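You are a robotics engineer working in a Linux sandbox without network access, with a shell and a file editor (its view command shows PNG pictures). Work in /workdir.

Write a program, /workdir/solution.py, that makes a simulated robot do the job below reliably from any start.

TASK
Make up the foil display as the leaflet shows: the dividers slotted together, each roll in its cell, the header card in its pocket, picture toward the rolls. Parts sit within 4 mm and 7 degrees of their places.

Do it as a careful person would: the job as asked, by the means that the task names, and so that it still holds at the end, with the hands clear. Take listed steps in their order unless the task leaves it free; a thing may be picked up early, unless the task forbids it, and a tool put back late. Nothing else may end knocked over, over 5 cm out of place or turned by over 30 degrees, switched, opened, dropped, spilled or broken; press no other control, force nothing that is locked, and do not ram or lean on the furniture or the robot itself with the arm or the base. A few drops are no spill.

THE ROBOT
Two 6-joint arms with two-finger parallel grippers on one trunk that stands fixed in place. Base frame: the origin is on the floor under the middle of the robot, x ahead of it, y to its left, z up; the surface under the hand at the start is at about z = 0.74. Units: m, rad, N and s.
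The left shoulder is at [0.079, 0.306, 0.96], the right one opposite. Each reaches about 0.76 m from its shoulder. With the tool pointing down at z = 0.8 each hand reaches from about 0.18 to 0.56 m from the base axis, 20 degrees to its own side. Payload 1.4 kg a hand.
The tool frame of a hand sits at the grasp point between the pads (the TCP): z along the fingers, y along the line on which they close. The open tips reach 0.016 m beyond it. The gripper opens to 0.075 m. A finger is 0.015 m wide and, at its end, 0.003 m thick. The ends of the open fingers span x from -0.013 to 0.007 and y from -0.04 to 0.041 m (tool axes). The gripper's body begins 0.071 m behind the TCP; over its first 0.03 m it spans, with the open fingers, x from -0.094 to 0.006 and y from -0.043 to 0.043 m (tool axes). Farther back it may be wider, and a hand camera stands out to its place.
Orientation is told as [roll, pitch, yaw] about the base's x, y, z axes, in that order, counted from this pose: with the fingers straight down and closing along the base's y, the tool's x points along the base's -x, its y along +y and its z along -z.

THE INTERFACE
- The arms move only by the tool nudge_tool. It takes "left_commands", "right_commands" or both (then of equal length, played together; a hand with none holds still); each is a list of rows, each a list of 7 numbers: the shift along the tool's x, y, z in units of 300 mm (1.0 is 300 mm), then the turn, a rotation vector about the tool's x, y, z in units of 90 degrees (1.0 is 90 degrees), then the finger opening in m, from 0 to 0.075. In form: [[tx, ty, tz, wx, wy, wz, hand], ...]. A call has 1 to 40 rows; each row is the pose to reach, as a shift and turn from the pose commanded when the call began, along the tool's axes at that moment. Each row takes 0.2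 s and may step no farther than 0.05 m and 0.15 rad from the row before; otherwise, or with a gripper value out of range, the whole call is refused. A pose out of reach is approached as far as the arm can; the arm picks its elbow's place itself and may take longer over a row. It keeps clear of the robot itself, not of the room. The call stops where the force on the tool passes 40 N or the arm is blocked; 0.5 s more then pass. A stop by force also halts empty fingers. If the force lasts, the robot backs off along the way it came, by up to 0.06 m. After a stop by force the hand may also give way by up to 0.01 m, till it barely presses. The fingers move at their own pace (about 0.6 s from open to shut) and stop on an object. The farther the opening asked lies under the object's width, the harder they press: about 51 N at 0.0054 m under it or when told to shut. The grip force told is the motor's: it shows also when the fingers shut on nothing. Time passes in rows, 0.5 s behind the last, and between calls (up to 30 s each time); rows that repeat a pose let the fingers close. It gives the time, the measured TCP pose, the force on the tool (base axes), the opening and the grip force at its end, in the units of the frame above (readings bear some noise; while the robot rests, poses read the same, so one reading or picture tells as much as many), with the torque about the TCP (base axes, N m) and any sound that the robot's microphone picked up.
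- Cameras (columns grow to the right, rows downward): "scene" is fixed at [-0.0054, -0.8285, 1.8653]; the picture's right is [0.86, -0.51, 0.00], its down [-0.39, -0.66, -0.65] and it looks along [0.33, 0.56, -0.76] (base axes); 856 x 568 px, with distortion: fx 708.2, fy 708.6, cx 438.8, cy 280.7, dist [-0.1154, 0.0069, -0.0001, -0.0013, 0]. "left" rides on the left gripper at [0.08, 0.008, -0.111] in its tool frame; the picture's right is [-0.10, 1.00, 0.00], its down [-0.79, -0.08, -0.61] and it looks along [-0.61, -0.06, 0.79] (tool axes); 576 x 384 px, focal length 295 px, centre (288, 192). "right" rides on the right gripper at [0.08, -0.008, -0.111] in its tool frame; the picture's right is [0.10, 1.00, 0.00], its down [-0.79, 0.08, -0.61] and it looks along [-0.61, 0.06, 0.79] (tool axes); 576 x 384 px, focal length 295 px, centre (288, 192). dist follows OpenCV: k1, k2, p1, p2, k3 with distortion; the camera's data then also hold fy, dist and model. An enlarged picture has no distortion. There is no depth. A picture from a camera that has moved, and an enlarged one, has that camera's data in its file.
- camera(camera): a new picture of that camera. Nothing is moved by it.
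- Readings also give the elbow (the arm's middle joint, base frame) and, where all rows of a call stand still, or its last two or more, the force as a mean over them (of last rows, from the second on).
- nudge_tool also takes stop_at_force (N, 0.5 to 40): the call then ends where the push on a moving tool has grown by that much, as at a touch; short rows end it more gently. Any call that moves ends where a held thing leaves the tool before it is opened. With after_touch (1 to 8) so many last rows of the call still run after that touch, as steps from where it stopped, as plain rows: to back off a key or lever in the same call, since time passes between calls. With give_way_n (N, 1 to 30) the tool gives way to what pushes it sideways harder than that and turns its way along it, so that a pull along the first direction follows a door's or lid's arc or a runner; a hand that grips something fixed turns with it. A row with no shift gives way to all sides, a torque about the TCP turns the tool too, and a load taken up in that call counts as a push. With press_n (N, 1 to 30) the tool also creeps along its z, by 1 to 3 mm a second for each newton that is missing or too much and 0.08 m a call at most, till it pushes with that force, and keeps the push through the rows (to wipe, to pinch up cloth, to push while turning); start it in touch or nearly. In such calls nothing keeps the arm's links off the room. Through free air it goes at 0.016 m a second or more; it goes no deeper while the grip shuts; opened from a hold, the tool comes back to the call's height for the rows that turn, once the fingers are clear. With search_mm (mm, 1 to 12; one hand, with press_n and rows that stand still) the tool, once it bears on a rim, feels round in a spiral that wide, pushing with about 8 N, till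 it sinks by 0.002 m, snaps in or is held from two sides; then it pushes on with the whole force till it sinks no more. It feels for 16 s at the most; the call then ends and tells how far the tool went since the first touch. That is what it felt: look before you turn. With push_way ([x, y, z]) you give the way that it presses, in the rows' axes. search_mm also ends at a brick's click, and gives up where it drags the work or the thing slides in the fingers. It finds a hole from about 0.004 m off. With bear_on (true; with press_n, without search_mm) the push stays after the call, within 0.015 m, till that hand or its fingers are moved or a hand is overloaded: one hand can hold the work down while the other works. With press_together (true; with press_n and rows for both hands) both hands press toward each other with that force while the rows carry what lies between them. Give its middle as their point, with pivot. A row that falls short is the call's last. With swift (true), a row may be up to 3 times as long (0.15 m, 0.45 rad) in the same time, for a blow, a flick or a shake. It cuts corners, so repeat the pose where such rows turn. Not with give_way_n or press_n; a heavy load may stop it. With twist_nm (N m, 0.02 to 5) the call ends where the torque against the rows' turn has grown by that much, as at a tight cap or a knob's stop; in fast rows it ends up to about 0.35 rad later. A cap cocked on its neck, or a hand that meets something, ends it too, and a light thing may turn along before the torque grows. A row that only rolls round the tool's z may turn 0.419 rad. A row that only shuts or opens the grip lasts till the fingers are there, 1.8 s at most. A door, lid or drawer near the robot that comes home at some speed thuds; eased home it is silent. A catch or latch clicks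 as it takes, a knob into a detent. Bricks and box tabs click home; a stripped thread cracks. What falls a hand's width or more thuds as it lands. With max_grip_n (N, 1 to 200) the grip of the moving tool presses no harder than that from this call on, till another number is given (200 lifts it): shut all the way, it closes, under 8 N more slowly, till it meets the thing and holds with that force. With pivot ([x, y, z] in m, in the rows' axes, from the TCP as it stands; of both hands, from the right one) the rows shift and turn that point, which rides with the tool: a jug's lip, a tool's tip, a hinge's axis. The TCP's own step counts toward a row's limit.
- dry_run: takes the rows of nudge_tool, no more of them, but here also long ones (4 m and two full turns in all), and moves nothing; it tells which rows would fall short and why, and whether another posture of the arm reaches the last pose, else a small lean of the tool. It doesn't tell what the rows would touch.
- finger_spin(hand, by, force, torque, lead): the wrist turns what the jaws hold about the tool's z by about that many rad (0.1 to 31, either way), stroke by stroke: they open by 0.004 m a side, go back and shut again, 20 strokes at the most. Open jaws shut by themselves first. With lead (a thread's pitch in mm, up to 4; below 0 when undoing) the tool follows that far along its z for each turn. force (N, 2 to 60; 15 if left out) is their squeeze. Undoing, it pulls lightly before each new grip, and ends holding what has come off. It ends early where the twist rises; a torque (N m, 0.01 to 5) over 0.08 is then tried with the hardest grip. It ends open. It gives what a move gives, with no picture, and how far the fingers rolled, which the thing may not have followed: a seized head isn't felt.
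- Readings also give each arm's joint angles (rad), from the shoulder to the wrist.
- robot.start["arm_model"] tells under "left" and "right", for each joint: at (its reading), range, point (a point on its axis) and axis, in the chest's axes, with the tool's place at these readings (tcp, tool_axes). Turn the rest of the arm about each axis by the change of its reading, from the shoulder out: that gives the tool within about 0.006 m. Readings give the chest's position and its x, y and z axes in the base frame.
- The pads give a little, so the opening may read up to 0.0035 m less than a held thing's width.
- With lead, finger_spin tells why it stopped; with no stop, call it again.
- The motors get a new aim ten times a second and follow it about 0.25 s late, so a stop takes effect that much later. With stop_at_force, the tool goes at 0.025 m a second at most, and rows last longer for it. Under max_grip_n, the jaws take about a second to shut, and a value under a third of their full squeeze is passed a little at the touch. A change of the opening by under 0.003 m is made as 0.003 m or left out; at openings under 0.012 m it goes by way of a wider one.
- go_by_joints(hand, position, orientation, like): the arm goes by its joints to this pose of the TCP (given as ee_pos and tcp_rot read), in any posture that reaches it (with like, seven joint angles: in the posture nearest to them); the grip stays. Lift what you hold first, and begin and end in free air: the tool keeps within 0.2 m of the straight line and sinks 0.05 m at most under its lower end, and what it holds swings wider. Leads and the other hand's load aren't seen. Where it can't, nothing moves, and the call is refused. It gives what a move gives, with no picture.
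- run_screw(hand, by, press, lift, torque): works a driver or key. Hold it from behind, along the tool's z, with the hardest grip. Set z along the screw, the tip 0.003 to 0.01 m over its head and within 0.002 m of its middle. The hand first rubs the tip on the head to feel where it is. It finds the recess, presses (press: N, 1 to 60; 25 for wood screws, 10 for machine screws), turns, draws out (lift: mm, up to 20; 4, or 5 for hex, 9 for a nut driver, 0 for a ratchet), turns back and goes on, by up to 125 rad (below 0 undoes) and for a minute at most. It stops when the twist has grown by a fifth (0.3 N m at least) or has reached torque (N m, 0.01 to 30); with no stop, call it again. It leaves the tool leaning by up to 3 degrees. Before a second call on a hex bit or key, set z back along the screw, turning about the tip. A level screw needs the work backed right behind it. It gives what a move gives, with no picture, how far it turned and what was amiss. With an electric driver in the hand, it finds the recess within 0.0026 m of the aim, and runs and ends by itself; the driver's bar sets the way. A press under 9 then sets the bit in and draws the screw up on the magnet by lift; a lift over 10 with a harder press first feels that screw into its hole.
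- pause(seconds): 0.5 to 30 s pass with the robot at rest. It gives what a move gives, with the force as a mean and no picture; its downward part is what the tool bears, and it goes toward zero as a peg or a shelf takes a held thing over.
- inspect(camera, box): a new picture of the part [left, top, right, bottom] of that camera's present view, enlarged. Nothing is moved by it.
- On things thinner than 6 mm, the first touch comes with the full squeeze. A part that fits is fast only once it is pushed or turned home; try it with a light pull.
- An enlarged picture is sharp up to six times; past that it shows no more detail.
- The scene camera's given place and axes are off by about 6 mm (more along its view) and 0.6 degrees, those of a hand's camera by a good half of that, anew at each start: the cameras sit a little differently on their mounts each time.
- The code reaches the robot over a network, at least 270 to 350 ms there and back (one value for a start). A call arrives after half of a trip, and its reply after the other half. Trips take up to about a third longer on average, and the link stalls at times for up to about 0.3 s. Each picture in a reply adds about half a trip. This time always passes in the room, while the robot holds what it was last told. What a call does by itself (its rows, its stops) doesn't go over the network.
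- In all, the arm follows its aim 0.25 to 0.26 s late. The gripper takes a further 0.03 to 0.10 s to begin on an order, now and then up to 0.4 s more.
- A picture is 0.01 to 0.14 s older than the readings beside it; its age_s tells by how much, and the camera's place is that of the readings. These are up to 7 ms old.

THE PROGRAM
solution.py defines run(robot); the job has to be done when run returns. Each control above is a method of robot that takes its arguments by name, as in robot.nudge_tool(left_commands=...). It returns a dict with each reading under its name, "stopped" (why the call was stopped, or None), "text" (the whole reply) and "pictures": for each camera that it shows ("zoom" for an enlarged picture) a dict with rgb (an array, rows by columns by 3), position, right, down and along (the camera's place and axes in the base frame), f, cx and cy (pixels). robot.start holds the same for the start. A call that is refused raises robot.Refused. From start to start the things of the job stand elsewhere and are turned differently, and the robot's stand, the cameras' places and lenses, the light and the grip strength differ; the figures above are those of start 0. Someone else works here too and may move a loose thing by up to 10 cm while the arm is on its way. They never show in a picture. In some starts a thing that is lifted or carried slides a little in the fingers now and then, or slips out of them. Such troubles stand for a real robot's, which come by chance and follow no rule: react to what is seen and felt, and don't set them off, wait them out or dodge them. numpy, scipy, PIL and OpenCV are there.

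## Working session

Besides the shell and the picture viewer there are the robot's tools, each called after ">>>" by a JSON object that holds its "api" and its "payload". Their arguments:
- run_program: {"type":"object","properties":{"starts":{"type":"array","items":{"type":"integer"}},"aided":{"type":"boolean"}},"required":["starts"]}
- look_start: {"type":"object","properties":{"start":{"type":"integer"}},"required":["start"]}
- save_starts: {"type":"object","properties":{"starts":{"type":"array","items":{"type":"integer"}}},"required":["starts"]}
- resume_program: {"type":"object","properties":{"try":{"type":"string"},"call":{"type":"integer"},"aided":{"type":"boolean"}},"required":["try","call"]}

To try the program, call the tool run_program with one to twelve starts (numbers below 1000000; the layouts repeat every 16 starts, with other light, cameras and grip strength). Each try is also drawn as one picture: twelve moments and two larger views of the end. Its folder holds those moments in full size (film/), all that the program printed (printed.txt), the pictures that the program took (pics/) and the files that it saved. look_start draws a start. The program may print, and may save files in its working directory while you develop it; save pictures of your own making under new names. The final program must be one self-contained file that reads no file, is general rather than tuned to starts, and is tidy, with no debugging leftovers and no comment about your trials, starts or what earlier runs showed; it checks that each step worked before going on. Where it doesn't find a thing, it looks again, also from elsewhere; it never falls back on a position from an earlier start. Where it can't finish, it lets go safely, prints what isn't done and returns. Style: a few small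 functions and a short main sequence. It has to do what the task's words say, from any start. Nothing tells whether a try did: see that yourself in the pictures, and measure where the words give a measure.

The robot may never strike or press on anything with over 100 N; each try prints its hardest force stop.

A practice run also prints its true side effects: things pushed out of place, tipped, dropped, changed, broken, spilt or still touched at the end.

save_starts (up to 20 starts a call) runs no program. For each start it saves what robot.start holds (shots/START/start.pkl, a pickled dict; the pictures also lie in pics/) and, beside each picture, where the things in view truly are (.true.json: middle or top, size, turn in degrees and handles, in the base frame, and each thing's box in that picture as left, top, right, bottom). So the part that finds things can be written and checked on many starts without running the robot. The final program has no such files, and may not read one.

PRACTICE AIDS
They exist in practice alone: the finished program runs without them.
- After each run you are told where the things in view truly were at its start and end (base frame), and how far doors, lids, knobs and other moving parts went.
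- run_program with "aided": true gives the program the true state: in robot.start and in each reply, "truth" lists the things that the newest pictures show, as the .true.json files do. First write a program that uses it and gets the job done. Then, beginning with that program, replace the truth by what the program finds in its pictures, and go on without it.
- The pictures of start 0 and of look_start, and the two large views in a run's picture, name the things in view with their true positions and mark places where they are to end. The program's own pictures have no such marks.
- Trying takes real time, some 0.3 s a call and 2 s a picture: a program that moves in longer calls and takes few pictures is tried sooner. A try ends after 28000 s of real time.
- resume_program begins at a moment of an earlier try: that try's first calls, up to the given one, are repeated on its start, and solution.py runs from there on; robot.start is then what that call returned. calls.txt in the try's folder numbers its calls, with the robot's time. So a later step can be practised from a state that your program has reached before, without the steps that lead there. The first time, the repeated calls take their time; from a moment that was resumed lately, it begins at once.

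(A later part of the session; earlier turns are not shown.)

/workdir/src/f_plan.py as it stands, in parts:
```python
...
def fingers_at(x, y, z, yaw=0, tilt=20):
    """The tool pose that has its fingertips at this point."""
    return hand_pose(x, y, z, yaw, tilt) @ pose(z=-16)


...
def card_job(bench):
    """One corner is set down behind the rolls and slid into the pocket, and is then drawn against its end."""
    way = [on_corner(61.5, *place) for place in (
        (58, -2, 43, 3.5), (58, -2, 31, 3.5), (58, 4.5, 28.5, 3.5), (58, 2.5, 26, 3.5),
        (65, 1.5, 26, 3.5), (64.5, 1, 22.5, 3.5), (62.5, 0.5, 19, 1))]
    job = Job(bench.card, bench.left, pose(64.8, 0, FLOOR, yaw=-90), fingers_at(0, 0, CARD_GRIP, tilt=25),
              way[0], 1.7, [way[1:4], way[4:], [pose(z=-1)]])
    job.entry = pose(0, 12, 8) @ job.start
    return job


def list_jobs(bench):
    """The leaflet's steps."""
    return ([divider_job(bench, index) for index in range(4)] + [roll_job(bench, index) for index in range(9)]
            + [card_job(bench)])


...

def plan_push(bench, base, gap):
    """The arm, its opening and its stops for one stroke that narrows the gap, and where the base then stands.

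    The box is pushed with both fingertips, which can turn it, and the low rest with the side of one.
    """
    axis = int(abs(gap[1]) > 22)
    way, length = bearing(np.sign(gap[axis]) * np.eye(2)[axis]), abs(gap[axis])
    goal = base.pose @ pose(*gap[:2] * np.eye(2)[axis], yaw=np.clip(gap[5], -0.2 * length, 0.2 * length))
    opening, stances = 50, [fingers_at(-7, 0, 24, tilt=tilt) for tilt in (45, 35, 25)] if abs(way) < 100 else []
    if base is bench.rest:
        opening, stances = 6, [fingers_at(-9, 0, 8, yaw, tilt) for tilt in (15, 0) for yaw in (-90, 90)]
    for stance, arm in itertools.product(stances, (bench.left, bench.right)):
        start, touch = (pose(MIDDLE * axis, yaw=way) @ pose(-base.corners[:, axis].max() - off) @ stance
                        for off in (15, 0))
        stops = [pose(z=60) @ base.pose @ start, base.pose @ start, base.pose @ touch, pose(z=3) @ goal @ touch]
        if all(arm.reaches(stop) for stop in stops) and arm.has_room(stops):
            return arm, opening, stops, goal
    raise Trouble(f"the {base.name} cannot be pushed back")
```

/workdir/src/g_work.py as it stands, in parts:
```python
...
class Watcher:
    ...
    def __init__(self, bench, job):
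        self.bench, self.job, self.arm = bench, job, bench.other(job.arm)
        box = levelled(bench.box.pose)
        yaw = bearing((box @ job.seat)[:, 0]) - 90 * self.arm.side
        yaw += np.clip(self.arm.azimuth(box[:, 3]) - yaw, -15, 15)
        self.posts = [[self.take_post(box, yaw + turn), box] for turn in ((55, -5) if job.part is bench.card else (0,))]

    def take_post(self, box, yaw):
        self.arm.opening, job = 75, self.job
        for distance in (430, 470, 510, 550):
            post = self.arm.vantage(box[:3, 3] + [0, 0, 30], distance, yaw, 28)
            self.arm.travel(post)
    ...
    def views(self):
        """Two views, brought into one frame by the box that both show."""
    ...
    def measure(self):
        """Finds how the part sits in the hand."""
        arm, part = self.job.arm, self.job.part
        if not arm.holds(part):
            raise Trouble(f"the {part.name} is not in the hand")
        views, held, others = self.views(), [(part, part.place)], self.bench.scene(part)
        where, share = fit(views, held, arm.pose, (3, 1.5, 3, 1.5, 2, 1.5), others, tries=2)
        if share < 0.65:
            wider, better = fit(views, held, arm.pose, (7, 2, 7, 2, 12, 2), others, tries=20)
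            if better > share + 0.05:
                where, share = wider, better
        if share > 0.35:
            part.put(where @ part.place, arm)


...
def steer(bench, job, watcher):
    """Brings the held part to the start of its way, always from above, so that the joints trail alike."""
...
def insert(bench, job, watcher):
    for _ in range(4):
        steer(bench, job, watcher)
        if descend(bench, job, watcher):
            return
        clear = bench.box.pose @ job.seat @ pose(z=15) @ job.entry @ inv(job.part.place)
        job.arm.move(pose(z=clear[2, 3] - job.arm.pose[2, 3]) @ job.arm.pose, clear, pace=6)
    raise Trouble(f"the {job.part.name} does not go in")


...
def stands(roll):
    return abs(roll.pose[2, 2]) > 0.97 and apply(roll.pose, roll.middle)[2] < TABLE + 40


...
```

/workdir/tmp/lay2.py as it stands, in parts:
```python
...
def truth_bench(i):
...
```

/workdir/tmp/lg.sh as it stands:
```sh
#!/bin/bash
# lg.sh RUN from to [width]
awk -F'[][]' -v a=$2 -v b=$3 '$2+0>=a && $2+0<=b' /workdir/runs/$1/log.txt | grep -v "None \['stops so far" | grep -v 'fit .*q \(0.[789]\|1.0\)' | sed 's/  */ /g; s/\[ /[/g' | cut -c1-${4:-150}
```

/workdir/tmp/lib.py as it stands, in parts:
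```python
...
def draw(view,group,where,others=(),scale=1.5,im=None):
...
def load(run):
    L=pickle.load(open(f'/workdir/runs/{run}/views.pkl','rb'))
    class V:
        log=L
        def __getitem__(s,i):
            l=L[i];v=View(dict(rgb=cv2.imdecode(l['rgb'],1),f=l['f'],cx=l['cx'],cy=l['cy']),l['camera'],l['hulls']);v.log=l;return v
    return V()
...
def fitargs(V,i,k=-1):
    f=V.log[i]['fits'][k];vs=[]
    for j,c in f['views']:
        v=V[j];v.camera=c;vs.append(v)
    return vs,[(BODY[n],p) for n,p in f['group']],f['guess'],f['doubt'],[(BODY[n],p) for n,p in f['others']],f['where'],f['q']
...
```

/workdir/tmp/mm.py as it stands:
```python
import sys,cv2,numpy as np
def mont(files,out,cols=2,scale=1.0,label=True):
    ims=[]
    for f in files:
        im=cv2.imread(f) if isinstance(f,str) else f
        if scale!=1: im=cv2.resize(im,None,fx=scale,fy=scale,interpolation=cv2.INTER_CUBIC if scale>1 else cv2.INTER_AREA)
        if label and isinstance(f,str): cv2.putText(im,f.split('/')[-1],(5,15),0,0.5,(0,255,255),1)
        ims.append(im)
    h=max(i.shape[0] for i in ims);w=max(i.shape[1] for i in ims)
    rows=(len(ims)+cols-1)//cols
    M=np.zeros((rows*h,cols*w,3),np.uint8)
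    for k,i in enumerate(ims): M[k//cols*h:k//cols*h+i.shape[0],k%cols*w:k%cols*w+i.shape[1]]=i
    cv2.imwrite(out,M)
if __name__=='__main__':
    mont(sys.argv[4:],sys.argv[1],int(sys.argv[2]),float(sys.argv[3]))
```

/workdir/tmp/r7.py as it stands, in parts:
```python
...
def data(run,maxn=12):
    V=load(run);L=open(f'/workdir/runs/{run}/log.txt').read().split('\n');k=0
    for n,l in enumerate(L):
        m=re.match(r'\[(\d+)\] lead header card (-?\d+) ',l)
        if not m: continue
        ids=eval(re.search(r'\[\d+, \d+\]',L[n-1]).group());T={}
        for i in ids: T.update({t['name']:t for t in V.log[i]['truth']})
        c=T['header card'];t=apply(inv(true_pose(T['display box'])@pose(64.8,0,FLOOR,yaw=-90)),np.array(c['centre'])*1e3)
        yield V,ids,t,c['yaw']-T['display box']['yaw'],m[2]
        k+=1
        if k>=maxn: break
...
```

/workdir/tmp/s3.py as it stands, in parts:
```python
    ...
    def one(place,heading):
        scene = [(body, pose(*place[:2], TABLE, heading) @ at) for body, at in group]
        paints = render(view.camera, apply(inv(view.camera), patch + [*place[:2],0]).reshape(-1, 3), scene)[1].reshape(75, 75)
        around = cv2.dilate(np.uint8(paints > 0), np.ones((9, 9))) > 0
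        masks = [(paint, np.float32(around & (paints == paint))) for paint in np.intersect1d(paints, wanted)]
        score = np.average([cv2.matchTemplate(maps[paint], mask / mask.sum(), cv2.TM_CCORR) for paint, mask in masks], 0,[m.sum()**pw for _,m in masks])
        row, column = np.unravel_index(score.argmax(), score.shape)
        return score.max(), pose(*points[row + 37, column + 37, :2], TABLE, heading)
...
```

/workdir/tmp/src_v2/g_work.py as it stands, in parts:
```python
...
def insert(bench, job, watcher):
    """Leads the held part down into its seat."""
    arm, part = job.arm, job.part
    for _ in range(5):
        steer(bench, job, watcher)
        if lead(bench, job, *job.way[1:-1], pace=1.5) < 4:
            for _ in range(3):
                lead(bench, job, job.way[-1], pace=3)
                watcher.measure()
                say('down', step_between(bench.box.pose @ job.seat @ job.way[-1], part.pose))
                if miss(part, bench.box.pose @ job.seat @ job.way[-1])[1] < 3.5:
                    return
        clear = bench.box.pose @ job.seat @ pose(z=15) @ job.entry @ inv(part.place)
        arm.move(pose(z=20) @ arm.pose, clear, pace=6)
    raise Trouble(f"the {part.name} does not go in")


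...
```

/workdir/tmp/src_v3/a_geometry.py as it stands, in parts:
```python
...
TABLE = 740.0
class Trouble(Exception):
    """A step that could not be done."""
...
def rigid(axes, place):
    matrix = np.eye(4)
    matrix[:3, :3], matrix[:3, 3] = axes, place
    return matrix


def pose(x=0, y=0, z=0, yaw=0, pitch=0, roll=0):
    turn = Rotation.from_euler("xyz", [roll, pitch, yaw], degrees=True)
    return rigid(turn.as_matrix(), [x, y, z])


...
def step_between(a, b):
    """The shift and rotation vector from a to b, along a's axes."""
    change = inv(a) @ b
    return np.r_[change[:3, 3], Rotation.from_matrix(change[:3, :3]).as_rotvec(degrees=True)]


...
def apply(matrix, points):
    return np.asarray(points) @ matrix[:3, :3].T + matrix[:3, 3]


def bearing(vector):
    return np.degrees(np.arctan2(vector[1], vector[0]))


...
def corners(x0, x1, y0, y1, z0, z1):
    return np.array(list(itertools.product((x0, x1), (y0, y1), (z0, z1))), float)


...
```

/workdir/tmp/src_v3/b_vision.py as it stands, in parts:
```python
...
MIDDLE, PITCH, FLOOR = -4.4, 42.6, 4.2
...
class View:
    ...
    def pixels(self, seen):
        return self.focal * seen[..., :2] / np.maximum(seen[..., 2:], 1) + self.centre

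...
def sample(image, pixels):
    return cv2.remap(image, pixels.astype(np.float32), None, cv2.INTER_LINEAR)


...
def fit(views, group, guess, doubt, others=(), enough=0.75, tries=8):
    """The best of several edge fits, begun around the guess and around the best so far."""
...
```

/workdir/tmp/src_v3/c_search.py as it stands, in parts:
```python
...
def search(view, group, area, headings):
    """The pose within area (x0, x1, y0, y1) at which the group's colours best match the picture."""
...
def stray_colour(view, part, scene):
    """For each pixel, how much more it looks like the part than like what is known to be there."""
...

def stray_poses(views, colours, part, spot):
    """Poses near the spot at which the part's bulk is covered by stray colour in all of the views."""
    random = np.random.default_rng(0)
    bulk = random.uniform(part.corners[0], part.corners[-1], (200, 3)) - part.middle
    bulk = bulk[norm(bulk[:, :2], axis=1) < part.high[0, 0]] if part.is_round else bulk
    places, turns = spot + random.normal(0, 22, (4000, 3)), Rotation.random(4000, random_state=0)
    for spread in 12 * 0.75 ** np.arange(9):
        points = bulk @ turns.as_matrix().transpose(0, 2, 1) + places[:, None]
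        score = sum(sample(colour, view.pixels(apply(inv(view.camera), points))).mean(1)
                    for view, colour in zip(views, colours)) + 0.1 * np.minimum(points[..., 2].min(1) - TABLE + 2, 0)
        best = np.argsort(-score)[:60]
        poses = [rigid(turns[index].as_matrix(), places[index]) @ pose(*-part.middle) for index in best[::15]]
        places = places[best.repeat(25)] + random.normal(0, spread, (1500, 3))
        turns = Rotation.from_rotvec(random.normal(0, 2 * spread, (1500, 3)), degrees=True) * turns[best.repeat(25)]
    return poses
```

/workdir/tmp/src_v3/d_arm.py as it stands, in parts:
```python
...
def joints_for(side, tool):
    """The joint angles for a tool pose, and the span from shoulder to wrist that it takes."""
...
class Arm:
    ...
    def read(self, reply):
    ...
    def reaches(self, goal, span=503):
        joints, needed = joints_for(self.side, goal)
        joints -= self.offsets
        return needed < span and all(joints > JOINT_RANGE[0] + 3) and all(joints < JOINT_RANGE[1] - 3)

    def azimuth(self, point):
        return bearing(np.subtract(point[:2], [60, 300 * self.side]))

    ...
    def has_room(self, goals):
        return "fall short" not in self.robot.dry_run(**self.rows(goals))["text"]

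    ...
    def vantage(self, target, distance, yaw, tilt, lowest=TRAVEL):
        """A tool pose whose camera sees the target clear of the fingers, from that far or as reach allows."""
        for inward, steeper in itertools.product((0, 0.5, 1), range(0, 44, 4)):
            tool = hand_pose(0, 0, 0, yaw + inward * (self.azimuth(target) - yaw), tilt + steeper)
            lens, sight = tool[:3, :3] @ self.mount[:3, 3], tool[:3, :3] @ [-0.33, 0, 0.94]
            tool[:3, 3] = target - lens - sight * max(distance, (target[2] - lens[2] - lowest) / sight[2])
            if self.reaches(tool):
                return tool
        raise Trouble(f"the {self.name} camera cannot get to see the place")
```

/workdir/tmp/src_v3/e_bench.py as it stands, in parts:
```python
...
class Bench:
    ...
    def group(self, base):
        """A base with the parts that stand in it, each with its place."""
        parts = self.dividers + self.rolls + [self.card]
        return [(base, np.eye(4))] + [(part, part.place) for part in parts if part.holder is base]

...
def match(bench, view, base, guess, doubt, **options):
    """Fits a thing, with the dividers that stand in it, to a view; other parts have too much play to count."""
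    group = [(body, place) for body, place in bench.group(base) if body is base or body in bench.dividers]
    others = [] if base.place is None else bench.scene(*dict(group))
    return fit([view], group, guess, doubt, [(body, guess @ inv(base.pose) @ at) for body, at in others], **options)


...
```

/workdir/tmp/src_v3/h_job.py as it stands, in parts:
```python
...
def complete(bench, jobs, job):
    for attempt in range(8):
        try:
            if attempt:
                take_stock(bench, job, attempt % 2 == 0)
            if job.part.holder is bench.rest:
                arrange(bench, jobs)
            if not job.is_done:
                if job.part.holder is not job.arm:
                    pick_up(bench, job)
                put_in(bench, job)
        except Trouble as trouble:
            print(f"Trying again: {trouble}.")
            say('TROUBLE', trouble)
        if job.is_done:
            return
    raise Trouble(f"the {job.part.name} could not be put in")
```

```bash
cd /workdir/tmp && cat > r8.py <<'E'
from r7 import *
def level_tilt(w): return pose(*w[:3,3],bearing(w[:,0]))
def variant(V,ids,mode):
    f=V.log[ids[0]]['fits'][-1];box=[p for nm,p in f['others'] if nm=='box'][0];views=[]
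    for i in ids:
        vs,g,guess,doubt,o,w,q=fitargs(V,i,0);v=V[i]
        if 'R' in mode:
            rolls=[(b,inv(guess)@p) for b,p in o if b.is_round];g=g+rolls;o=[(b,p) for b,p in o if not b.is_round]
        if 'T' in mode: guess=level_tilt(guess);doubt=(6,6,5,.1,.1,1.5)
        if 'R' in mode or 'T' in mode: w,q=fit([v],g,guess,doubt,o,tries=2,enough=.65)
        v.camera=box@inv(w)@v.camera;views.append(v)
    _,g,guess,doubt,o,w,q=fitargs(V,ids[0],-1)
    w,q=fit(views,g,guess,(3,1.5,3,1.5,2,1.5),o,tries=6,enough=.93) if 'M' in mode else fit(views,g,guess,(3,1.5,3,1.5,2,1.5),o,tries=2)
    return inv(box@pose(64.8,0,FLOOR,yaw=-90))@w@g[0][1],q
for run in '037_start19 037_start23 037_start24 037_start26 036_start16 036_start17 036_start20'.split():
    D=list(data(run,6))
    for mode in sys.argv[1:]:
        E=[];Q=[]
        for V,ids,t,yaw,z in D:
            est,q=variant(V,ids,mode);E.append(np.r_[apply(est,[0,0,75])-t,step_between(np.eye(4),est)[5]-yaw]);Q.append(q)
        print(run[4:],mode.ljust(3),np.mean(E,0).round(1),np.std(E,0).round(1),'q %.2f'%np.mean(Q),flush=True)
E
time python3 r8.py - R T RM
```

```text
start19 -   [-1.2 -0.1 -0.   0.1] [0.2 0.3 0.3 0.1] q 0.95
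start19 R   [-1.7 -0.2 -0.6  0.2] [0.2 0.3 0.3 0.1] q 0.95
start19 T   [-1.2 -0.  -0.2  0.1] [0.2 0.3 0.3 0.1] q 0.95
start19 RM  [-1.7 -0.2 -0.6  0.2] [0.2 0.3 0.3 0.1] q 0.95
start23 -   [ 1.  -2.   0.7 -0.8] [0.6 1.5 0.4 0.3] q 0.93
start23 R   [ 1.2 -2.4  0.  -0.8] [0.6 1.5 0.4 0.3] q 0.88
start23 T   [ 1.9 -2.   0.3 -0.8] [0.5 1.5 0.4 0.3] q 0.92
start23 RM  [ 1.2 -2.4  0.  -0.8] [0.6 1.5 0.4 0.3] q 0.88
start24 -   [ 1.7 -2.5  0.2 -1.1] [1.  1.4 1.  1.1] q 0.93
start24 R   [ 2.6 -2.3 -0.5 -1.2] [0.7 1.1 1.1 1. ] q 0.93
start24 T   [ 1.  -0.8 -0.1 -0.7] [0.7 1.2 1.  1.1] q 0.93
start24 RM  [ 2.7 -2.  -0.7 -0.9] [0.7 0.8 0.9 0.5] q 0.94
start26 -   [ 0.7 -1.4 -0.2  0. ] [0.7 0.8 0.9 0.2] q 0.84
start26 R   [ 0.1 -0.2  0.   0.1] [0.4 0.4 0.6 0.2] q 0.92
start26 T   [ 0.9 -1.2  0.3  0.1] [0.6 0.8 0.7 0.2] q 0.92
start26 RM  [ 0.1 -0.2  0.   0.1] [0.4 0.4 0.6 0.2] q 0.93
start16 -   [ 0.8 -1.9  0.1 -0.2] [1.4 0.6 0.8 0.4] q 0.82
start16 R   [-0.7 -0.5  0.4  0.1] [0.9 0.2 0.7 0.3] q 0.93
start16 T   [ 0.3 -1.1  0.2 -0.1] [1.1 0.3 0.8 0.3] q 0.92
start16 RM  [-0.7 -0.5  0.4  0.1] [0.9 0.2 0.7 0.3] q 0.93
start17 -   [ 0.7 -1.5 -0.1 -1.2] [0.5 1.2 1.2 0.8] q 0.87
start17 R   [ 0.9 -1.  -0.1 -1.2] [0.4 1.1 0.4 0.7] q 0.88
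start17 T   [ 0.9 -1.4  0.5 -1.2] [0.4 1.2 0.4 0.8] q 0.89
start17 RM  [ 0.9 -0.4 -0.  -0.6] [0.4 0.5 0.2 0.1] q 0.90
start20 -   [ 1.  -1.   0.  -0.8] [0.1 0.3 0.4 0.2] q 0.92
start20 R   [ 0.   0.2 -0.6 -0.5] [0.3 0.5 0.4 0.2] q 0.93
start20 T   [ 0.9 -0.6 -0.  -0.7] [0.2 0.3 0.5 0.2] q 0.92
start20 RM  [ 0.   0.2 -0.7 -0.5] [0.3 0.5 0.4 0.2] q 0.93
real	2m58.531s
user	2m53.673s
sys	0m1.888s
```

```bash
cd /workdir/tmp && grep -E "^\[(50[0-9])\] fit" ../runs/037_start21/log.txt | cut -c1-90; grep -E "^\[(443)\] fit" ../runs/037_start25/log.txt | cut -c1-90; cat > s4.py <<'E'
from lib import *
ims=[]
for a in sys.argv[1:]:
    run,i=a.split(':');V=load(run);vs,g,guess,doubt,o,w,q=fitargs(V,int(i),0);part=g[0][0]
    for v in vs:
        c=stray_colour(v,part,o)
        ims.append(draw(v,g,w,o,1.4));ims.append(cv2.cvtColor(cv2.resize(np.uint8(127+127*c),None,fx=1.4,fy=1.4),cv2.COLOR_GRAY2BGR))
        px=np.int32(v.pixels(apply(inv(v.camera),w[:3,3]))*1.4)
        for k in(-1,-2): ims[k]=cv2.getRectSubPix(ims[k],(400,400),tuple(map(float,px)))
mont(ims,'a.png',4)
E
```

```text
[507] fit blue roll [232, 233] q 0.38 moved [ 2.7 -2.1  2.3  0.8 -1.2 -0. ] 0.5s
[507] fit blue roll [232, 233] q 0.36 moved [-0.8 -0.6  2.5  1.1  1.1 -0. ] 0.6s
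[507] fit blue roll [232, 233] q 0.36 moved [-4.4 -0.2  2.9  0.5  1.2 -0. ] 0.5s
[507] fit blue roll [232, 233] q 0.37 moved [-1.1  0.2  2.9  0.9 -1.5 -0. ] 0.7s
[443] fit purple roll [188, 189] q 0.38 moved [ 1.7  0.3 -1.6 -2.5  1.8 -0. ] 0.5s
[443] fit purple roll [188, 189] q 0.37 moved [-0.3  0.   0.3 -0.5 -3.4 -0. ] 0.5s
[443] fit purple roll [188, 189] q 0.37 moved [ 0.3  1.5 -2.4  1.4  7.5  0. ] 0.5s
[443] fit purple roll [188, 189] q 0.39 moved [ 2.8  0.7 -0.1  0.7  4.2 -0.2] 0.4s
```

```bash
cd /workdir/tmp && python3 s4.py 037_start21:232 037_start25:188
```

```text
(no output)
```

View /workdir/tmp/a.png

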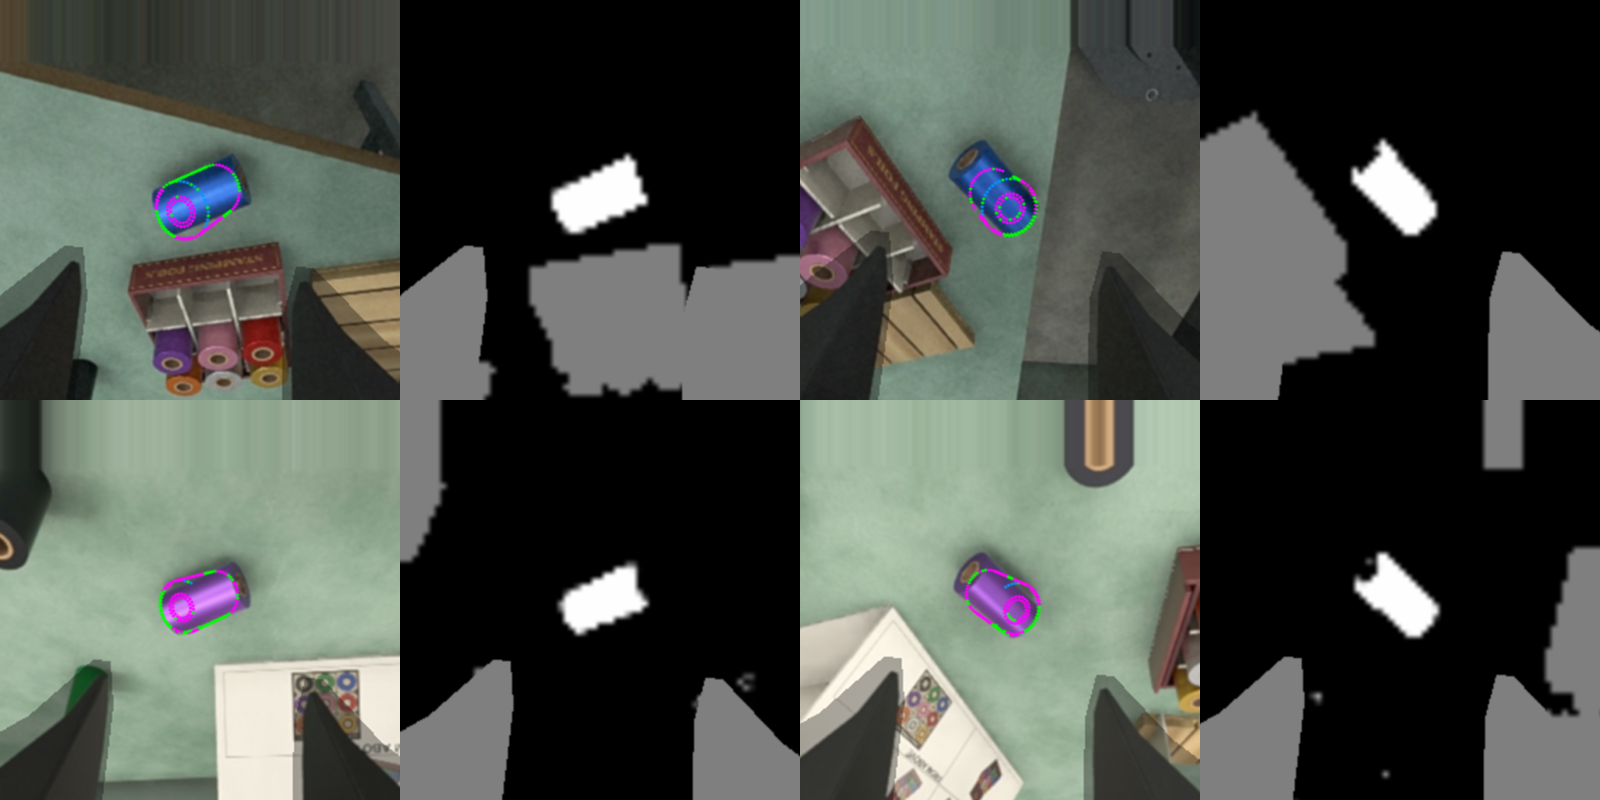

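```bash
cd /workdir && python3 - <<'E'
p='src/c_search.py';s=open(p).read()
i=s.index('def stray_poses')
s=s[:i]+'''def covered(view, colour, points):
    """For each cloud of points, about how much stray colour its outline takes in, less the other colour."""
    pixels = view.pixels(apply(inv(view.camera), points))
    spread = pixels - pixels.mean(1, keepdims=True)
    return sample(colour, pixels).mean(1) * np.linalg.det(spread.transpose(0, 2, 1) @ spread) ** 0.35


def stray_poses(views, colours, part, spot):
    """Poses near the spot at which the part's bulk fills the stray colour in all of the views."""
    random = np.random.default_rng(0)
    bulk = random.uniform(part.corners[0], part.corners[-1], (200, 3)) - part.middle
    bulk = bulk[norm(bulk[:, :2], axis=1) < part.high[0, 0]] if part.is_round else bulk
    places, turns = spot + random.normal(0, 22, (4000, 3)), Rotation.random(4000, random_state=0)
    for spread in 12 * 0.75 ** np.arange(9):
        points = bulk @ turns.as_matrix().transpose(0, 2, 1) + places[:, None]
        score = sum(covered(view, colour, points) for view, colour in zip(views, colours))
        sunk = np.maximum(TABLE - 2 - points[..., 2].min(1), 0)
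        best = np.argsort(0.05 * sunk * np.abs(score) - score)[:60]
        poses = [rigid(turns[index].as_matrix(), places[index]) @ pose(*-part.middle) for index in best[::15]]
        places = places[best.repeat(25)] + random.normal(0, spread, (1500, 3))
        turns = Rotation.from_rotvec(random.normal(0, 2 * spread, (1500, 3)), degrees=True) * turns[best.repeat(25)]
    return poses
'''
open(p,'w').write(s)
E
cd tmp; grep -l "] seek" ../runs/*/log.txt; cat > s5.py <<'E'
from lib import *
import re
for run in sys.argv[1:]:
    V=load(run);L=open(f'/workdir/runs/{run}/log.txt').read().split('\n');k=0
    for n,l in enumerate(L):
        m=re.match(r'\[(\d+)\] seek \w+ \w+ \[([^\]]*)\] (\S+) .*(\[\(.*)',l)
        if not m: continue
        i=eval(re.search(r'\[\d+, \d+\]',L[n-1]).group())[0];spot=np.array(m[2].split(),float)
        vs,g,guess,doubt,o,w,q=fitargs(V,i,0);part=g[0][0];t=time.time()
        P=stray_poses(vs,[stray_colour(v,part,o) for v in vs],part,spot)
        R=[fit(vs,g,p@pose(*part.middle),doubt,o,tries=4) for p in P];w,q=max(R,key=lambda r:r[1])
        print(run[4:],m[1],part.name[:5],'old',m[3],'new %.2f'%q,apply(P[0],part.middle).round(),P[0][:3,2].round(1),w[:3,3].round(),w[:3,2].round(2),re.sub(r'array|\s+','',m[4])[12:],'%.0fs'%(time.time()-t));k+=1
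        if k>2: break
E
python3 s5.py $(grep -l "] seek" ../runs/*/log.txt | cut -d/ -f3); tmp/lg.sh 2>/dev/null; ./lg.sh 037_start25 760 800 200
```

```text
../runs/030_start8/log.txt
../runs/031_start8/log.txt
../runs/037_start21/log.txt
../runs/037_start24/log.txt
../runs/037_start25/log.txt
start8 35 blue  old 0.87 new 0.89 [ 359. -175.  762.] [0.5 0.8 0.2] [ 359. -174.  759.] [0.51 0.86 0.02] ,([362.,-181.,758.]),-31.0,90)] 1s
start8 35 blue  old 0.46 new 0.68 [254. -57. 763.] [ 0.6  0.8 -0.1] [249. -61. 760.] [0.71 0.71 0.02] ,([254.,-66.,758.]),-49.0,89)] 3s
start8 86 blue  old 0.29 new 0.55 [257. -56. 762.] [ 0.7  0.7 -0.2] [248. -60. 760.] [ 0.7   0.71 -0.02] ,([254.,-66.,758.]),-49.0,89)] 3s
start8 135 blue  old 0.27 new 0.50 [257. -56. 763.] [ 0.6  0.8 -0.3] [248. -61. 760.] [ 0.7   0.71 -0.  ] ,([254.,-66.,758.]),-49.0,89)] 3s
start21 507 blue  old 0.38 new 0.80 [330.   4. 767.] [-0.7  0.7  0.1] [331.   6. 761.] [-0.63  0.78 -0.03] ,([333.,10.,758.]),-139.0,90)] 1s
start21 560 blue  old 0.38 new 0.77 [329.   3. 767.] [-0.7  0.7  0.1] [331.   6. 762.] [-0.66  0.75  0.04] ,([333.,10.,758.]),-139.0,90)] 2s
start21 610 blue  old 0.37 new 0.80 [330.   4. 766.] [-0.7  0.7  0.2] [331.   5. 762.] [-0.68  0.72  0.13] ,([333.,10.,758.]),-139.0,90)] 1s
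start24 503 black old 0.78 new 0.82 [ 357. -136.  758.] [ 1.  -0.2  0.1] [ 356. -136.  760.] [ 0.99 -0.15  0.03] ,([360.,-143.,758.]),-99.0,90)] 1s
start25 443 purpl old 0.39 new 0.77 [558. -77. 766.] [-0.4  0.9  0.1] [560. -76. 763.] [-0.3   0.95 -0.01] ,([561.,-77.,758.]),18.0,90)] 2s
start25 493 purpl old 0.41 new 0.80 [559. -76. 763.] [ 0.2 -1.   0.2] [560. -75. 762.] [-0.31  0.95 -0.01] ,([561.,-77.,758.]),18.0,90)] 1s
start25 543 purpl old 0.40 new 0.73 [560. -76. 762.] [-0.4  0.9  0.1] [561. -75. 761.] [-0.31  0.95  0.  ] ,([561.,-77.,758.]),18.0,90)] 3s
[760] TROUBLE the purple roll is not to be seen
[762] search box 324 0.75 [376. 26.] -13
[762] fit box [324] q 0.48 moved [-3.7 -0.6 -18.9 -0.1 -1.3 0.2] 1.7s
[762] push box [82.7 -30.4 0.5 -0.2 0.4 -20.9]
[768] TEXT None ['the left forearm leant on something, up to 4 N']
[771] search box 325 0.75 [368. 2.] -19
[771] fit box [325] q 0.45 moved [-3.5 -3. -20.7 -0. -0.9 1.3] 2.6s
[771] push box [82.7 2.1 2.1 0.1 0.5 -16. ]
```

```bash
cd /workdir && grep -h -o -E "the (left|right) [a-z]+ (leant|struck|rammed)[^']*" runs/03[4-7]*/log.txt | sort | uniq -c; grep -l leant runs/03[4-7]*/log.txt; tail -12 runs/037_start25/calls.txt | cut -c1-150; grep -c . runs/037_start25/calls.txt; grep -E "\] push" runs/03[67]*/log.txt | sed 's/  */ /g; s/runs.//; s/.log.txt//' | cut -c1-90; cat tmp/p2.py
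```

```text
      1 the left forearm leant on something, up to 4 N
runs/037_start25/log.txt
767 1638.3 s nudge_tool
768 1641.4 s nudge_tool
769 1644.5 s nudge_tool
770 1649.4 s nudge_tool
771 1649.8 s camera
772 1657.8 s nudge_tool
773 1658.3 s dry_run
774 1658.6 s dry_run
775 1659.0 s dry_run
776 1659.3 s dry_run
777 1659.8 s dry_run
778 1660.1 s dry_run
778
036_start16:[1256] push rest [88.1 -7.6 3.7 -0.6 -0.4 0.2]
036_start16:[1265] push rest [10.3 -0.2 3.3 -0.5 -0.3 1.9]
036_start16:[1267] push box [ 23.9 -66.4 0.1 0.9 -0.5 -12.2]
036_start16:[1276] push box [27.6 -3.5 1.3 0.2 -0.3 -2.6]
036_start17:[738] push rest [-1.7 -1.3 1.5 -0.5 0.1 0.6]
036_start17:[740] push box [ 85.1 -32.2 0.9 0.4 0. -44.2]
036_start17:[749] push box [ 84.5 -1.5 1.6 -0.1 0.1 -39.7]
036_start17:[758] push box [ 10.8 10.3 2.8 0. 0.4 -23.1]
036_start17:[767] push box [ 5.3 10.2 3.3 0.5 0.4 -21.5]
036_start19:[1257] push rest [65.4 -1.6 0.9 -0.1 0.2 0.7]
036_start19:[1266] push rest [ 5.7 1.4 3.9 -0.9 0.9 2. ]
036_start19:[1268] push box [ 12.8 -16.7 1.4 -0. 0.4 -33.4]
036_start19:[1278] push box [ 7.3 -15.9 1.3 1. -0.5 -32. ]
036_start19:[1288] push box [ 3.2 -15.8 1.7 0.4 0.1 -32.5]
036_start19:[1298] push box [ 3.8 -15.7 1.4 0.7 0.1 -32.3]
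036_start19:[1308] push box [ 3.4 -16.1 0.7 1. -0.1 -32.2]
036_start19:[1318] push box [ 3.1 -16.5 0.6 1. -0.1 -32.4]
036_start20:[571] push rest [64.8 -4.6 3.5 -0.3 0.2 0.8]
036_start20:[580] push rest [10.6 -1.4 3.1 -0.4 0.1 1.4]
036_start20:[582] push box [ 76.4 -35.8 1.8 -0.1 0.1 -29.6]
036_start20:[591] push box [ 76.7 -0.5 0.7 -0.2 0.3 -24. ]
036_start20:[602] push box [10. 1.8 1. 0. 0.4 -9.6]
037_start19:[625] push rest [65.2 0.8 1.3 -0.4 0. 0.8]
037_start19:[634] push rest [ 4.2 3.8 3.2 -0.3 0.6 1.2]
037_start19:[636] push box [19.7 -2.5 0.8 0.7 -0.5 -3.4]
037_start21:[829] push rest [51.9 -2.3 1.4 -0.5 -0. 0.7]
037_start21:[838] push rest [13.1 -1.1 1.3 -0.5 0.1 0.7]
037_start21:[840] push box [ 57.6 -40.3 0.8 0. 0.5 -16. ]
037_start21:[849] push box [58.6 -0.8 1.6 -0.1 -0. -9.2]
037_start21:[858] push box [ 5.6 1.1 2.1 0. 0.2 -0.1]
037_start23:[612] push rest [40.2 0.4 5.9 -1.1 0.9 0.9]
037_start23:[621] push rest [ 8.5 1.9 5.9 -0.9 0.8 0.8]
037_start23:[623] push box [ 33.3 -12. 2.2 0.1 0.2 -16.8]
037_start23:[632] push box [ 7.5 -8.8 2. 1. 0.5 -9.4]
037_start24:[1734] push box [ 42.5 -43.7 0.6 0.2 0. -32.5]
037_start24:[1744] push box [ 48.3 1.2 1.2 0.2 0. -25.1]
037_start24:[1759] push box [ 6.4 -6.7 3. -0.2 0.7 -18.4]
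037_start25:[762] push box [ 82.7 -30.4 0.5 -0.2 0.4 -20.9]
037_start25:[771] push box [ 82.7 2.1 2.1 0.1 0.5 -16. ]
037_start26:[741] push rest [49.4 -3.3 3.3 -0.6 -0.2 0.8]
037_start26:[750] push rest [ 8.4 -2.1 3.1 -0.5 -0.1 1.2]
037_start26:[752] push box [ 61.5 -75.1 -0. 1.2 -0.2 -46.7]
037_start26:[761] push box [ 64.8 7.1 1.3 0.2 -0.1 -33.1]
037_start26:[770] push box [ 6.7 13. 2.8 0.2 0.4 -20. ]
from lay2 import *
out=[]
for i in range(16):
    b=truth_bench(i);J=list_jobs(b)
    r0=b.rest.pose;b0=b.box.pose
    r=plan_rest(b,J[-1]);b.rest.put(r)
    w=plan_box(b,[j for j in J if j.arm is b.left])
    out.append((r0,r,b0,w))
    print(i,'rest',r[:2,3].round(),'%.0f'%bearing(r[:,0]),'pull %.0f'%norm((r-r0)[:2,3]),'near end',apply(r,[-110,0,0])[:2].round(),'box',w[:2,3].round(),'%.0f'%bearing(w[:,0]),'back',step_between(w,b0)[[0,1,5]].round())
pickle.dump(out,open('homes.pkl','wb'))
```

```bash
cd /workdir && python3 - <<'E'
p='src/f_plan.py';s=open(p).read()
s=s.replace("(58, -2, 43, 3.5), (58, -2, 31, 3.5), (58, 4.5, 28.5, 3.5), (58, 2.5, 26, 3.5),","(58, -2.5, 43, 3.5), (58, -2.5, 31, 3.5), (58, 4.5, 28.5, 3.5), (58, 1, 26, 3.5),")
s=s.replace("way[0], 1.7, [way[1:4], way[4:], [pose(z=-1)]])","way[0], 1.9, [way[1:4], way[4:], [pose(z=-1)]], (6, 5.5, 3.5))")
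i=s.index('def plan_push')
s=s[:i]+'''def push_stances(bench, base, way):
    """Openings and tool poses for a push along x on a wall at x = 0: with both fingertips, or the side of one."""
    height, lean = (8, 0) if base is bench.rest else (22, 15)
    sideways = [(6, pose(-9, 0, height, pitch=-lean) @ fingers_at(0, 0, 0, yaw, tilt))
                for tilt in (15, 0) for yaw in (-90, 90)]
    if base is bench.rest:
        return sideways
    return [(50, fingers_at(-7, 0, 24, tilt=tilt)) for tilt in (45, 35, 25)] + sideways * int(way == 0)


def plan_push(bench, base, gap):
    """The arm, its opening and its stops for one stroke that narrows the gap, and where the base then stands."""
    axis = int(abs(gap[1]) > 22 or gap[0] < 22 and base is bench.box)
    shift = np.copysign(max(abs(gap[axis]), 20), gap[axis]) * np.eye(2)[axis]
    turn = np.clip(gap[5], -0.35 * norm(shift), 0.35 * norm(shift))
    goal, way = base.pose @ pose(*shift, yaw=turn), bearing(shift)
    wall = pose(MIDDLE * axis, yaw=way) @ pose(-base.corners[:, axis].max(), -40 * turn / norm(shift))
    for (opening, stance), arm in itertools.product(push_stances(bench, base, way), (bench.left, bench.right)):
        start, touch = base.pose @ wall @ pose(-15) @ stance, wall @ stance
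        stops = [pose(z=60) @ start, start, base.pose @ touch, pose(z=3) @ goal @ touch]
        if all(arm.reaches(stop) for stop in stops) and arm.has_room(stops):
            return arm, opening, stops, goal
    raise Trouble(f"the {base.name} cannot be pushed back")
'''
open(p,'w').write(s)
p='src/g_work.py';s=open(p).read()
s=s.replace('''        self.posts = [[self.take_post(box, yaw + turn), box] for turn in ((55, -5) if job.part is bench.card else (0,))]

    def take_post(self, box, yaw):
        self.arm.opening, job = 75, self.job
        for distance in (430, 470, 510, 550):
            post = self.arm.vantage(box[:3, 3] + [0, 0, 30], distance, yaw, 28)''','''        stands = (([50, 0, 30], 80), ([10, -15, 30], 5)) if job.part is bench.card else (([0, 0, 30], 0),)
        self.posts = [[self.take_post(box, apply(box, target), yaw + turn), box] for target, turn in stands]

    def take_post(self, box, target, yaw):
        self.arm.opening, job = 75, self.job
        for distance in (430, 470, 510, 550):
            post = self.arm.vantage(target, distance, yaw, 28)''')
s=s.replace('''    for _ in range(4):
        steer(bench''','''    for _ in range(3):
        steer(bench''')
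open(p,'w').write(s)
E
sed -n '/^class Watcher/,/def views/p' src/g_work.py
cd tmp && cat > p5.py <<'E'
from lay2 import *
H=pickle.load(open('homes.pkl','rb'))
for i in range(16):
    b=truth_bench(i);J=list_jobs(b);box=H[i][3];job=J[-1];R=b.right
    yaw = bearing((box @ job.seat)[:, 0]) + 90; y0=yaw
    yaw += np.clip(R.azimuth(box[:, 3]) - yaw, -15, 15)
    row=[]
    for t,turn in (([0,0,30],55),([50,0,30],65),([50,0,30],75)):
        p=R.vantage(apply(box,t),430,yaw+turn,28);c=apply(inv(box@job.seat),(p@R.mount)[:3,3])
        row.append('%s %s'%(c.round(),joints_for(-1,p)[0][[0,3,4,5]].round()))
    print(i,box[:2,3].round(),'%.0f %.0f'%(y0,yaw),*row)
E
python3 p5.py | sed 's/\.//g; s/  */ /g'
```

```text
class Watcher:
    """The idle arm, posted to see a seat from the side of the hand that works there.

    The hand that holds the tall card cannot see the box, so the card is watched from two posts.
    Each post is kept with the box's pose as it is seen from there.
    """

    def __init__(self, bench, job):
        self.bench, self.job, self.arm = bench, job, bench.other(job.arm)
        box = levelled(bench.box.pose)
        yaw = bearing((box @ job.seat)[:, 0]) - 90 * self.arm.side
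        yaw += np.clip(self.arm.azimuth(box[:, 3]) - yaw, -15, 15)
        stands = (([50, 0, 30], 80), ([10, -15, 30], 5)) if job.part is bench.card else (([0, 0, 30], 0),)
        self.posts = [[self.take_post(box, apply(box, target), yaw + turn), box] for target, turn in stands]

    def take_post(self, box, target, yaw):
        self.arm.opening, job = 75, self.job
        for distance in (430, 470, 510, 550):
            post = self.arm.vantage(target, distance, yaw, 28)
            self.arm.travel(post)
            if job.arm.has_room([pose(z=z) @ box @ job.seat @ job.grip for z in (job.start[2, 3] + 35, -5)]):
                break
        return post

    def views(self):
0 [417 -28] 24 37 [ 293 -181 316] [ 6 82 62 -85] [ 223 -237 316] [ 14 63 67 -52] [ 242 -217 316] [ 12 67 66 -59]
1 [436 19] 16 31 [ 296 -173 316] [ 14 73 64 -70] [ 245 -213 316] [ 21 60 70 -43] [ 261 -191 316] [ 18 64 68 -50]
2 [412 20] 4 19 [ 296 -173 316] [ 20 62 68 -51] [310 -70 316] [ 14 74 64 -67] [335 -15 293] [ 9 83 58 -84]
3 [473 45] 32 40 [ 314 -225 269] [ 8 82 54 -86] [ 203 -256 316] [ 22 66 69 -46] [ 223 -237 316] [ 21 72 67 -53]
4 [420 53] -1 14 [ 296 -173 316] [ 27 57 72 -38] [310 -70 316] [ 19 68 66 -56] [315 -15 316] [ 17 80 63 -70]
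5 [472 51] 31 40 [ 318 -217 269] [ 9 83 54 -86] [ 209 -251 316] [ 23 67 69 -46] [ 229 -232 316] [ 21 72 67 -53]
6 [396 50] -14 1 [ 296 -173 316] [ 39 53 82 -15] [310 -70 316] [ 25 58 72 -38] [315 -15 316] [ 20 64 67 -53]
7 [429 57] 4 19 [ 296 -173 316] [ 25 61 69 -46] [310 -70 316] [ 19 75 65 -62] [335 -15 293] [ 13 85 58 -79]
8 [411 11] 6 21 [ 296 -173 316] [ 17 64 66 -56] [310 -70 316] [ 13 76 63 -71] [352 -15 269] [ 4 85 54 -92]
9 [377 15] -15 0 [ 296 -173 316] [ 36 55 81 -17] [310 -70 316] [ 20 59 71 -41] [315 -15 316] [ 15 65 66 -57]
10 [438 -6] 24 38 [ 294 -178 316] [ 9 83 62 -83] [ 226 -235 316] [ 17 63 68 -50] [ 244 -214 316] [ 15 67 66 -57]
11 [450 69] 13 28 [ 296 -173 316] [ 22 69 66 -58] [347 -76 269] [ 12 82 55 -79] [ 270 -177 316] [ 24 64 70 -44]
12 [434 25] 15 30 [ 296 -173 316] [ 15 72 64 -67] [363 -79 244] [ 4 83 50 -92] [ 264 -187 316] [ 19 64 68 -49]
13 [423 30] 6 21 [ 296 -173 316] [ 20 64 67 -53] [310 -70 316] [ 15 77 64 -69] [369 -15 244] [ 3 84 50 -93]
14 [408 112] -17 -2 [ 296 -173 316] [49 50 88 -4] [310 -70 316] [ 34 54 77 -26] [315 -15 316] [ 29 60 71 -40]
15 [404 -34] 15 30 [ 296 -173 316] [ 6 75 63 -77] [ 242 -216 316] [ 14 61 69 -48] [ 259 -195 316] [ 12 64 66 -55]
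```

```bash
cd /workdir && python3 - <<'E'
p='src/f_plan.py';s=open(p).read()
s=s.replace("(58, -2.5, 43, 3.5), (58, -2.5, 31, 3.5), (58, 4.5, 28.5, 3.5), (58, 1, 26, 3.5),","(58, -3.7, 43, 3.5), (58, -3.7, 31, 3.5), (58, 4.5, 28.5, 3.5), (58, 1, 26, 3.5),")
open(p,'w').write(s)
p='src/g_work.py';s=open(p).read()
s=s.replace("(([50, 0, 30], 80), ([10, -15, 30], 5))","(([45, 0, 30], 65), ([10, -15, 30], 0))")
s=s.replace("(3, 1.5, 3, 1.5, 2, 1.5), others, tries=2)","(3, 1.5, 3, 1.5, 2, 1.5), others, enough=0.92, tries=5)")
open(p,'w').write(s)
p='src/d_arm.py';s=open(p).read()
s=s.replace("itertools.product((0, 0.5, 1), range(0, 44, 4))","itertools.product((0, 0.12, 0.25, 0.5, 1), range(0, 44, 4))")
open(p,'w').write(s)
p='src/e_bench.py';s=open(p).read()
s=s.replace('''    """Fits a thing, with the dividers that stand in it, to a view; other parts have too much play to count."""
    group = [(body, place) for body, place in bench.group(base) if body is base or body in bench.dividers]
''','''    """Fits a thing, with the dividers in it, to a view; rolls have play, and count only when they fill the box."""
    firm = [base] + bench.dividers + bench.rolls * all(roll.holder is base for roll in bench.rolls)
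    group = [(body, place) for body, place in bench.group(base) if body in firm]
''')
open(p,'w').write(s)
p='src/h_job.py';s=open(p).read()
s=s.replace("for attempt in range(8)","for attempt in range(6)")
open(p,'w').write(s)
E
cd tmp; sed -i 's/for t,turn in .*/for t,turn in (([45,0,30],65),([10,-15,30],0)):/' p5.py; python3 p5.py | sed 's/\.//g; s/  */ /g'; cd ..; ./mk.sh
```

```text
0 [417 -28] 24 37 [ 332 -138 269] [ 1 84 54 -94] [ 87 -361 316] [35 53 89 -2]
1 [436 19] 16 31 [ 301 -111 316] [ 14 82 63 -73] [ 97 -359 316] [46 52 97 13]
2 [412 20] 4 19 [310 -75 316] [ 14 73 64 -67] [ 97 -359 316] [ 59 57 108 37]
3 [473 45] 32 40 [ 279 -205 293] [ 14 82 59 -72] [ 58 -367 316] [38 50 89 -1]
4 [420 53] -1 14 [310 -75 316] [ 20 68 66 -56] [ 97 -359 316] [ 64 61 111 46]
5 [472 51] 31 40 [ 284 -197 293] [ 15 83 59 -72] [ 67 -366 316] [39 50 89 -1]
6 [396 50] -14 1 [310 -75 316] [ 25 57 72 -37] [ 97 -359 316] [ 72 72 116 68]
7 [429 57] 4 19 [310 -75 316] [ 19 74 65 -62] [ 97 -359 316] [ 60 57 108 37]
8 [411 11] 6 21 [310 -75 316] [ 13 76 63 -71] [ 97 -359 316] [ 57 56 106 33]
9 [377 15] -15 0 [310 -75 316] [ 21 59 71 -41] [ 97 -359 316] [ 73 72 117 71]
10 [438 -6] 24 38 [ 279 -166 316] [ 12 80 63 -73] [ 91 -361 316] [36 52 89 -2]
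11 [450 69] 13 28 [347 -81 269] [ 12 80 55 -79] [ 97 -359 316] [ 53 53 101 22]
12 [434 25] 15 30 [347 -81 269] [ 7 84 54 -88] [ 97 -359 316] [48 52 98 16]
13 [423 30] 6 21 [310 -75 316] [ 15 76 64 -69] [ 97 -359 316] [ 57 56 106 33]
14 [408 112] -17 -2 [310 -75 316] [ 35 54 77 -25] [ 97 -359 316] [ 73 84 117 74]
15 [404 -34] 15 30 [363 -84 244] [ -4 85 51 -102] [ 97 -359 316] [43 55 96 12]
```

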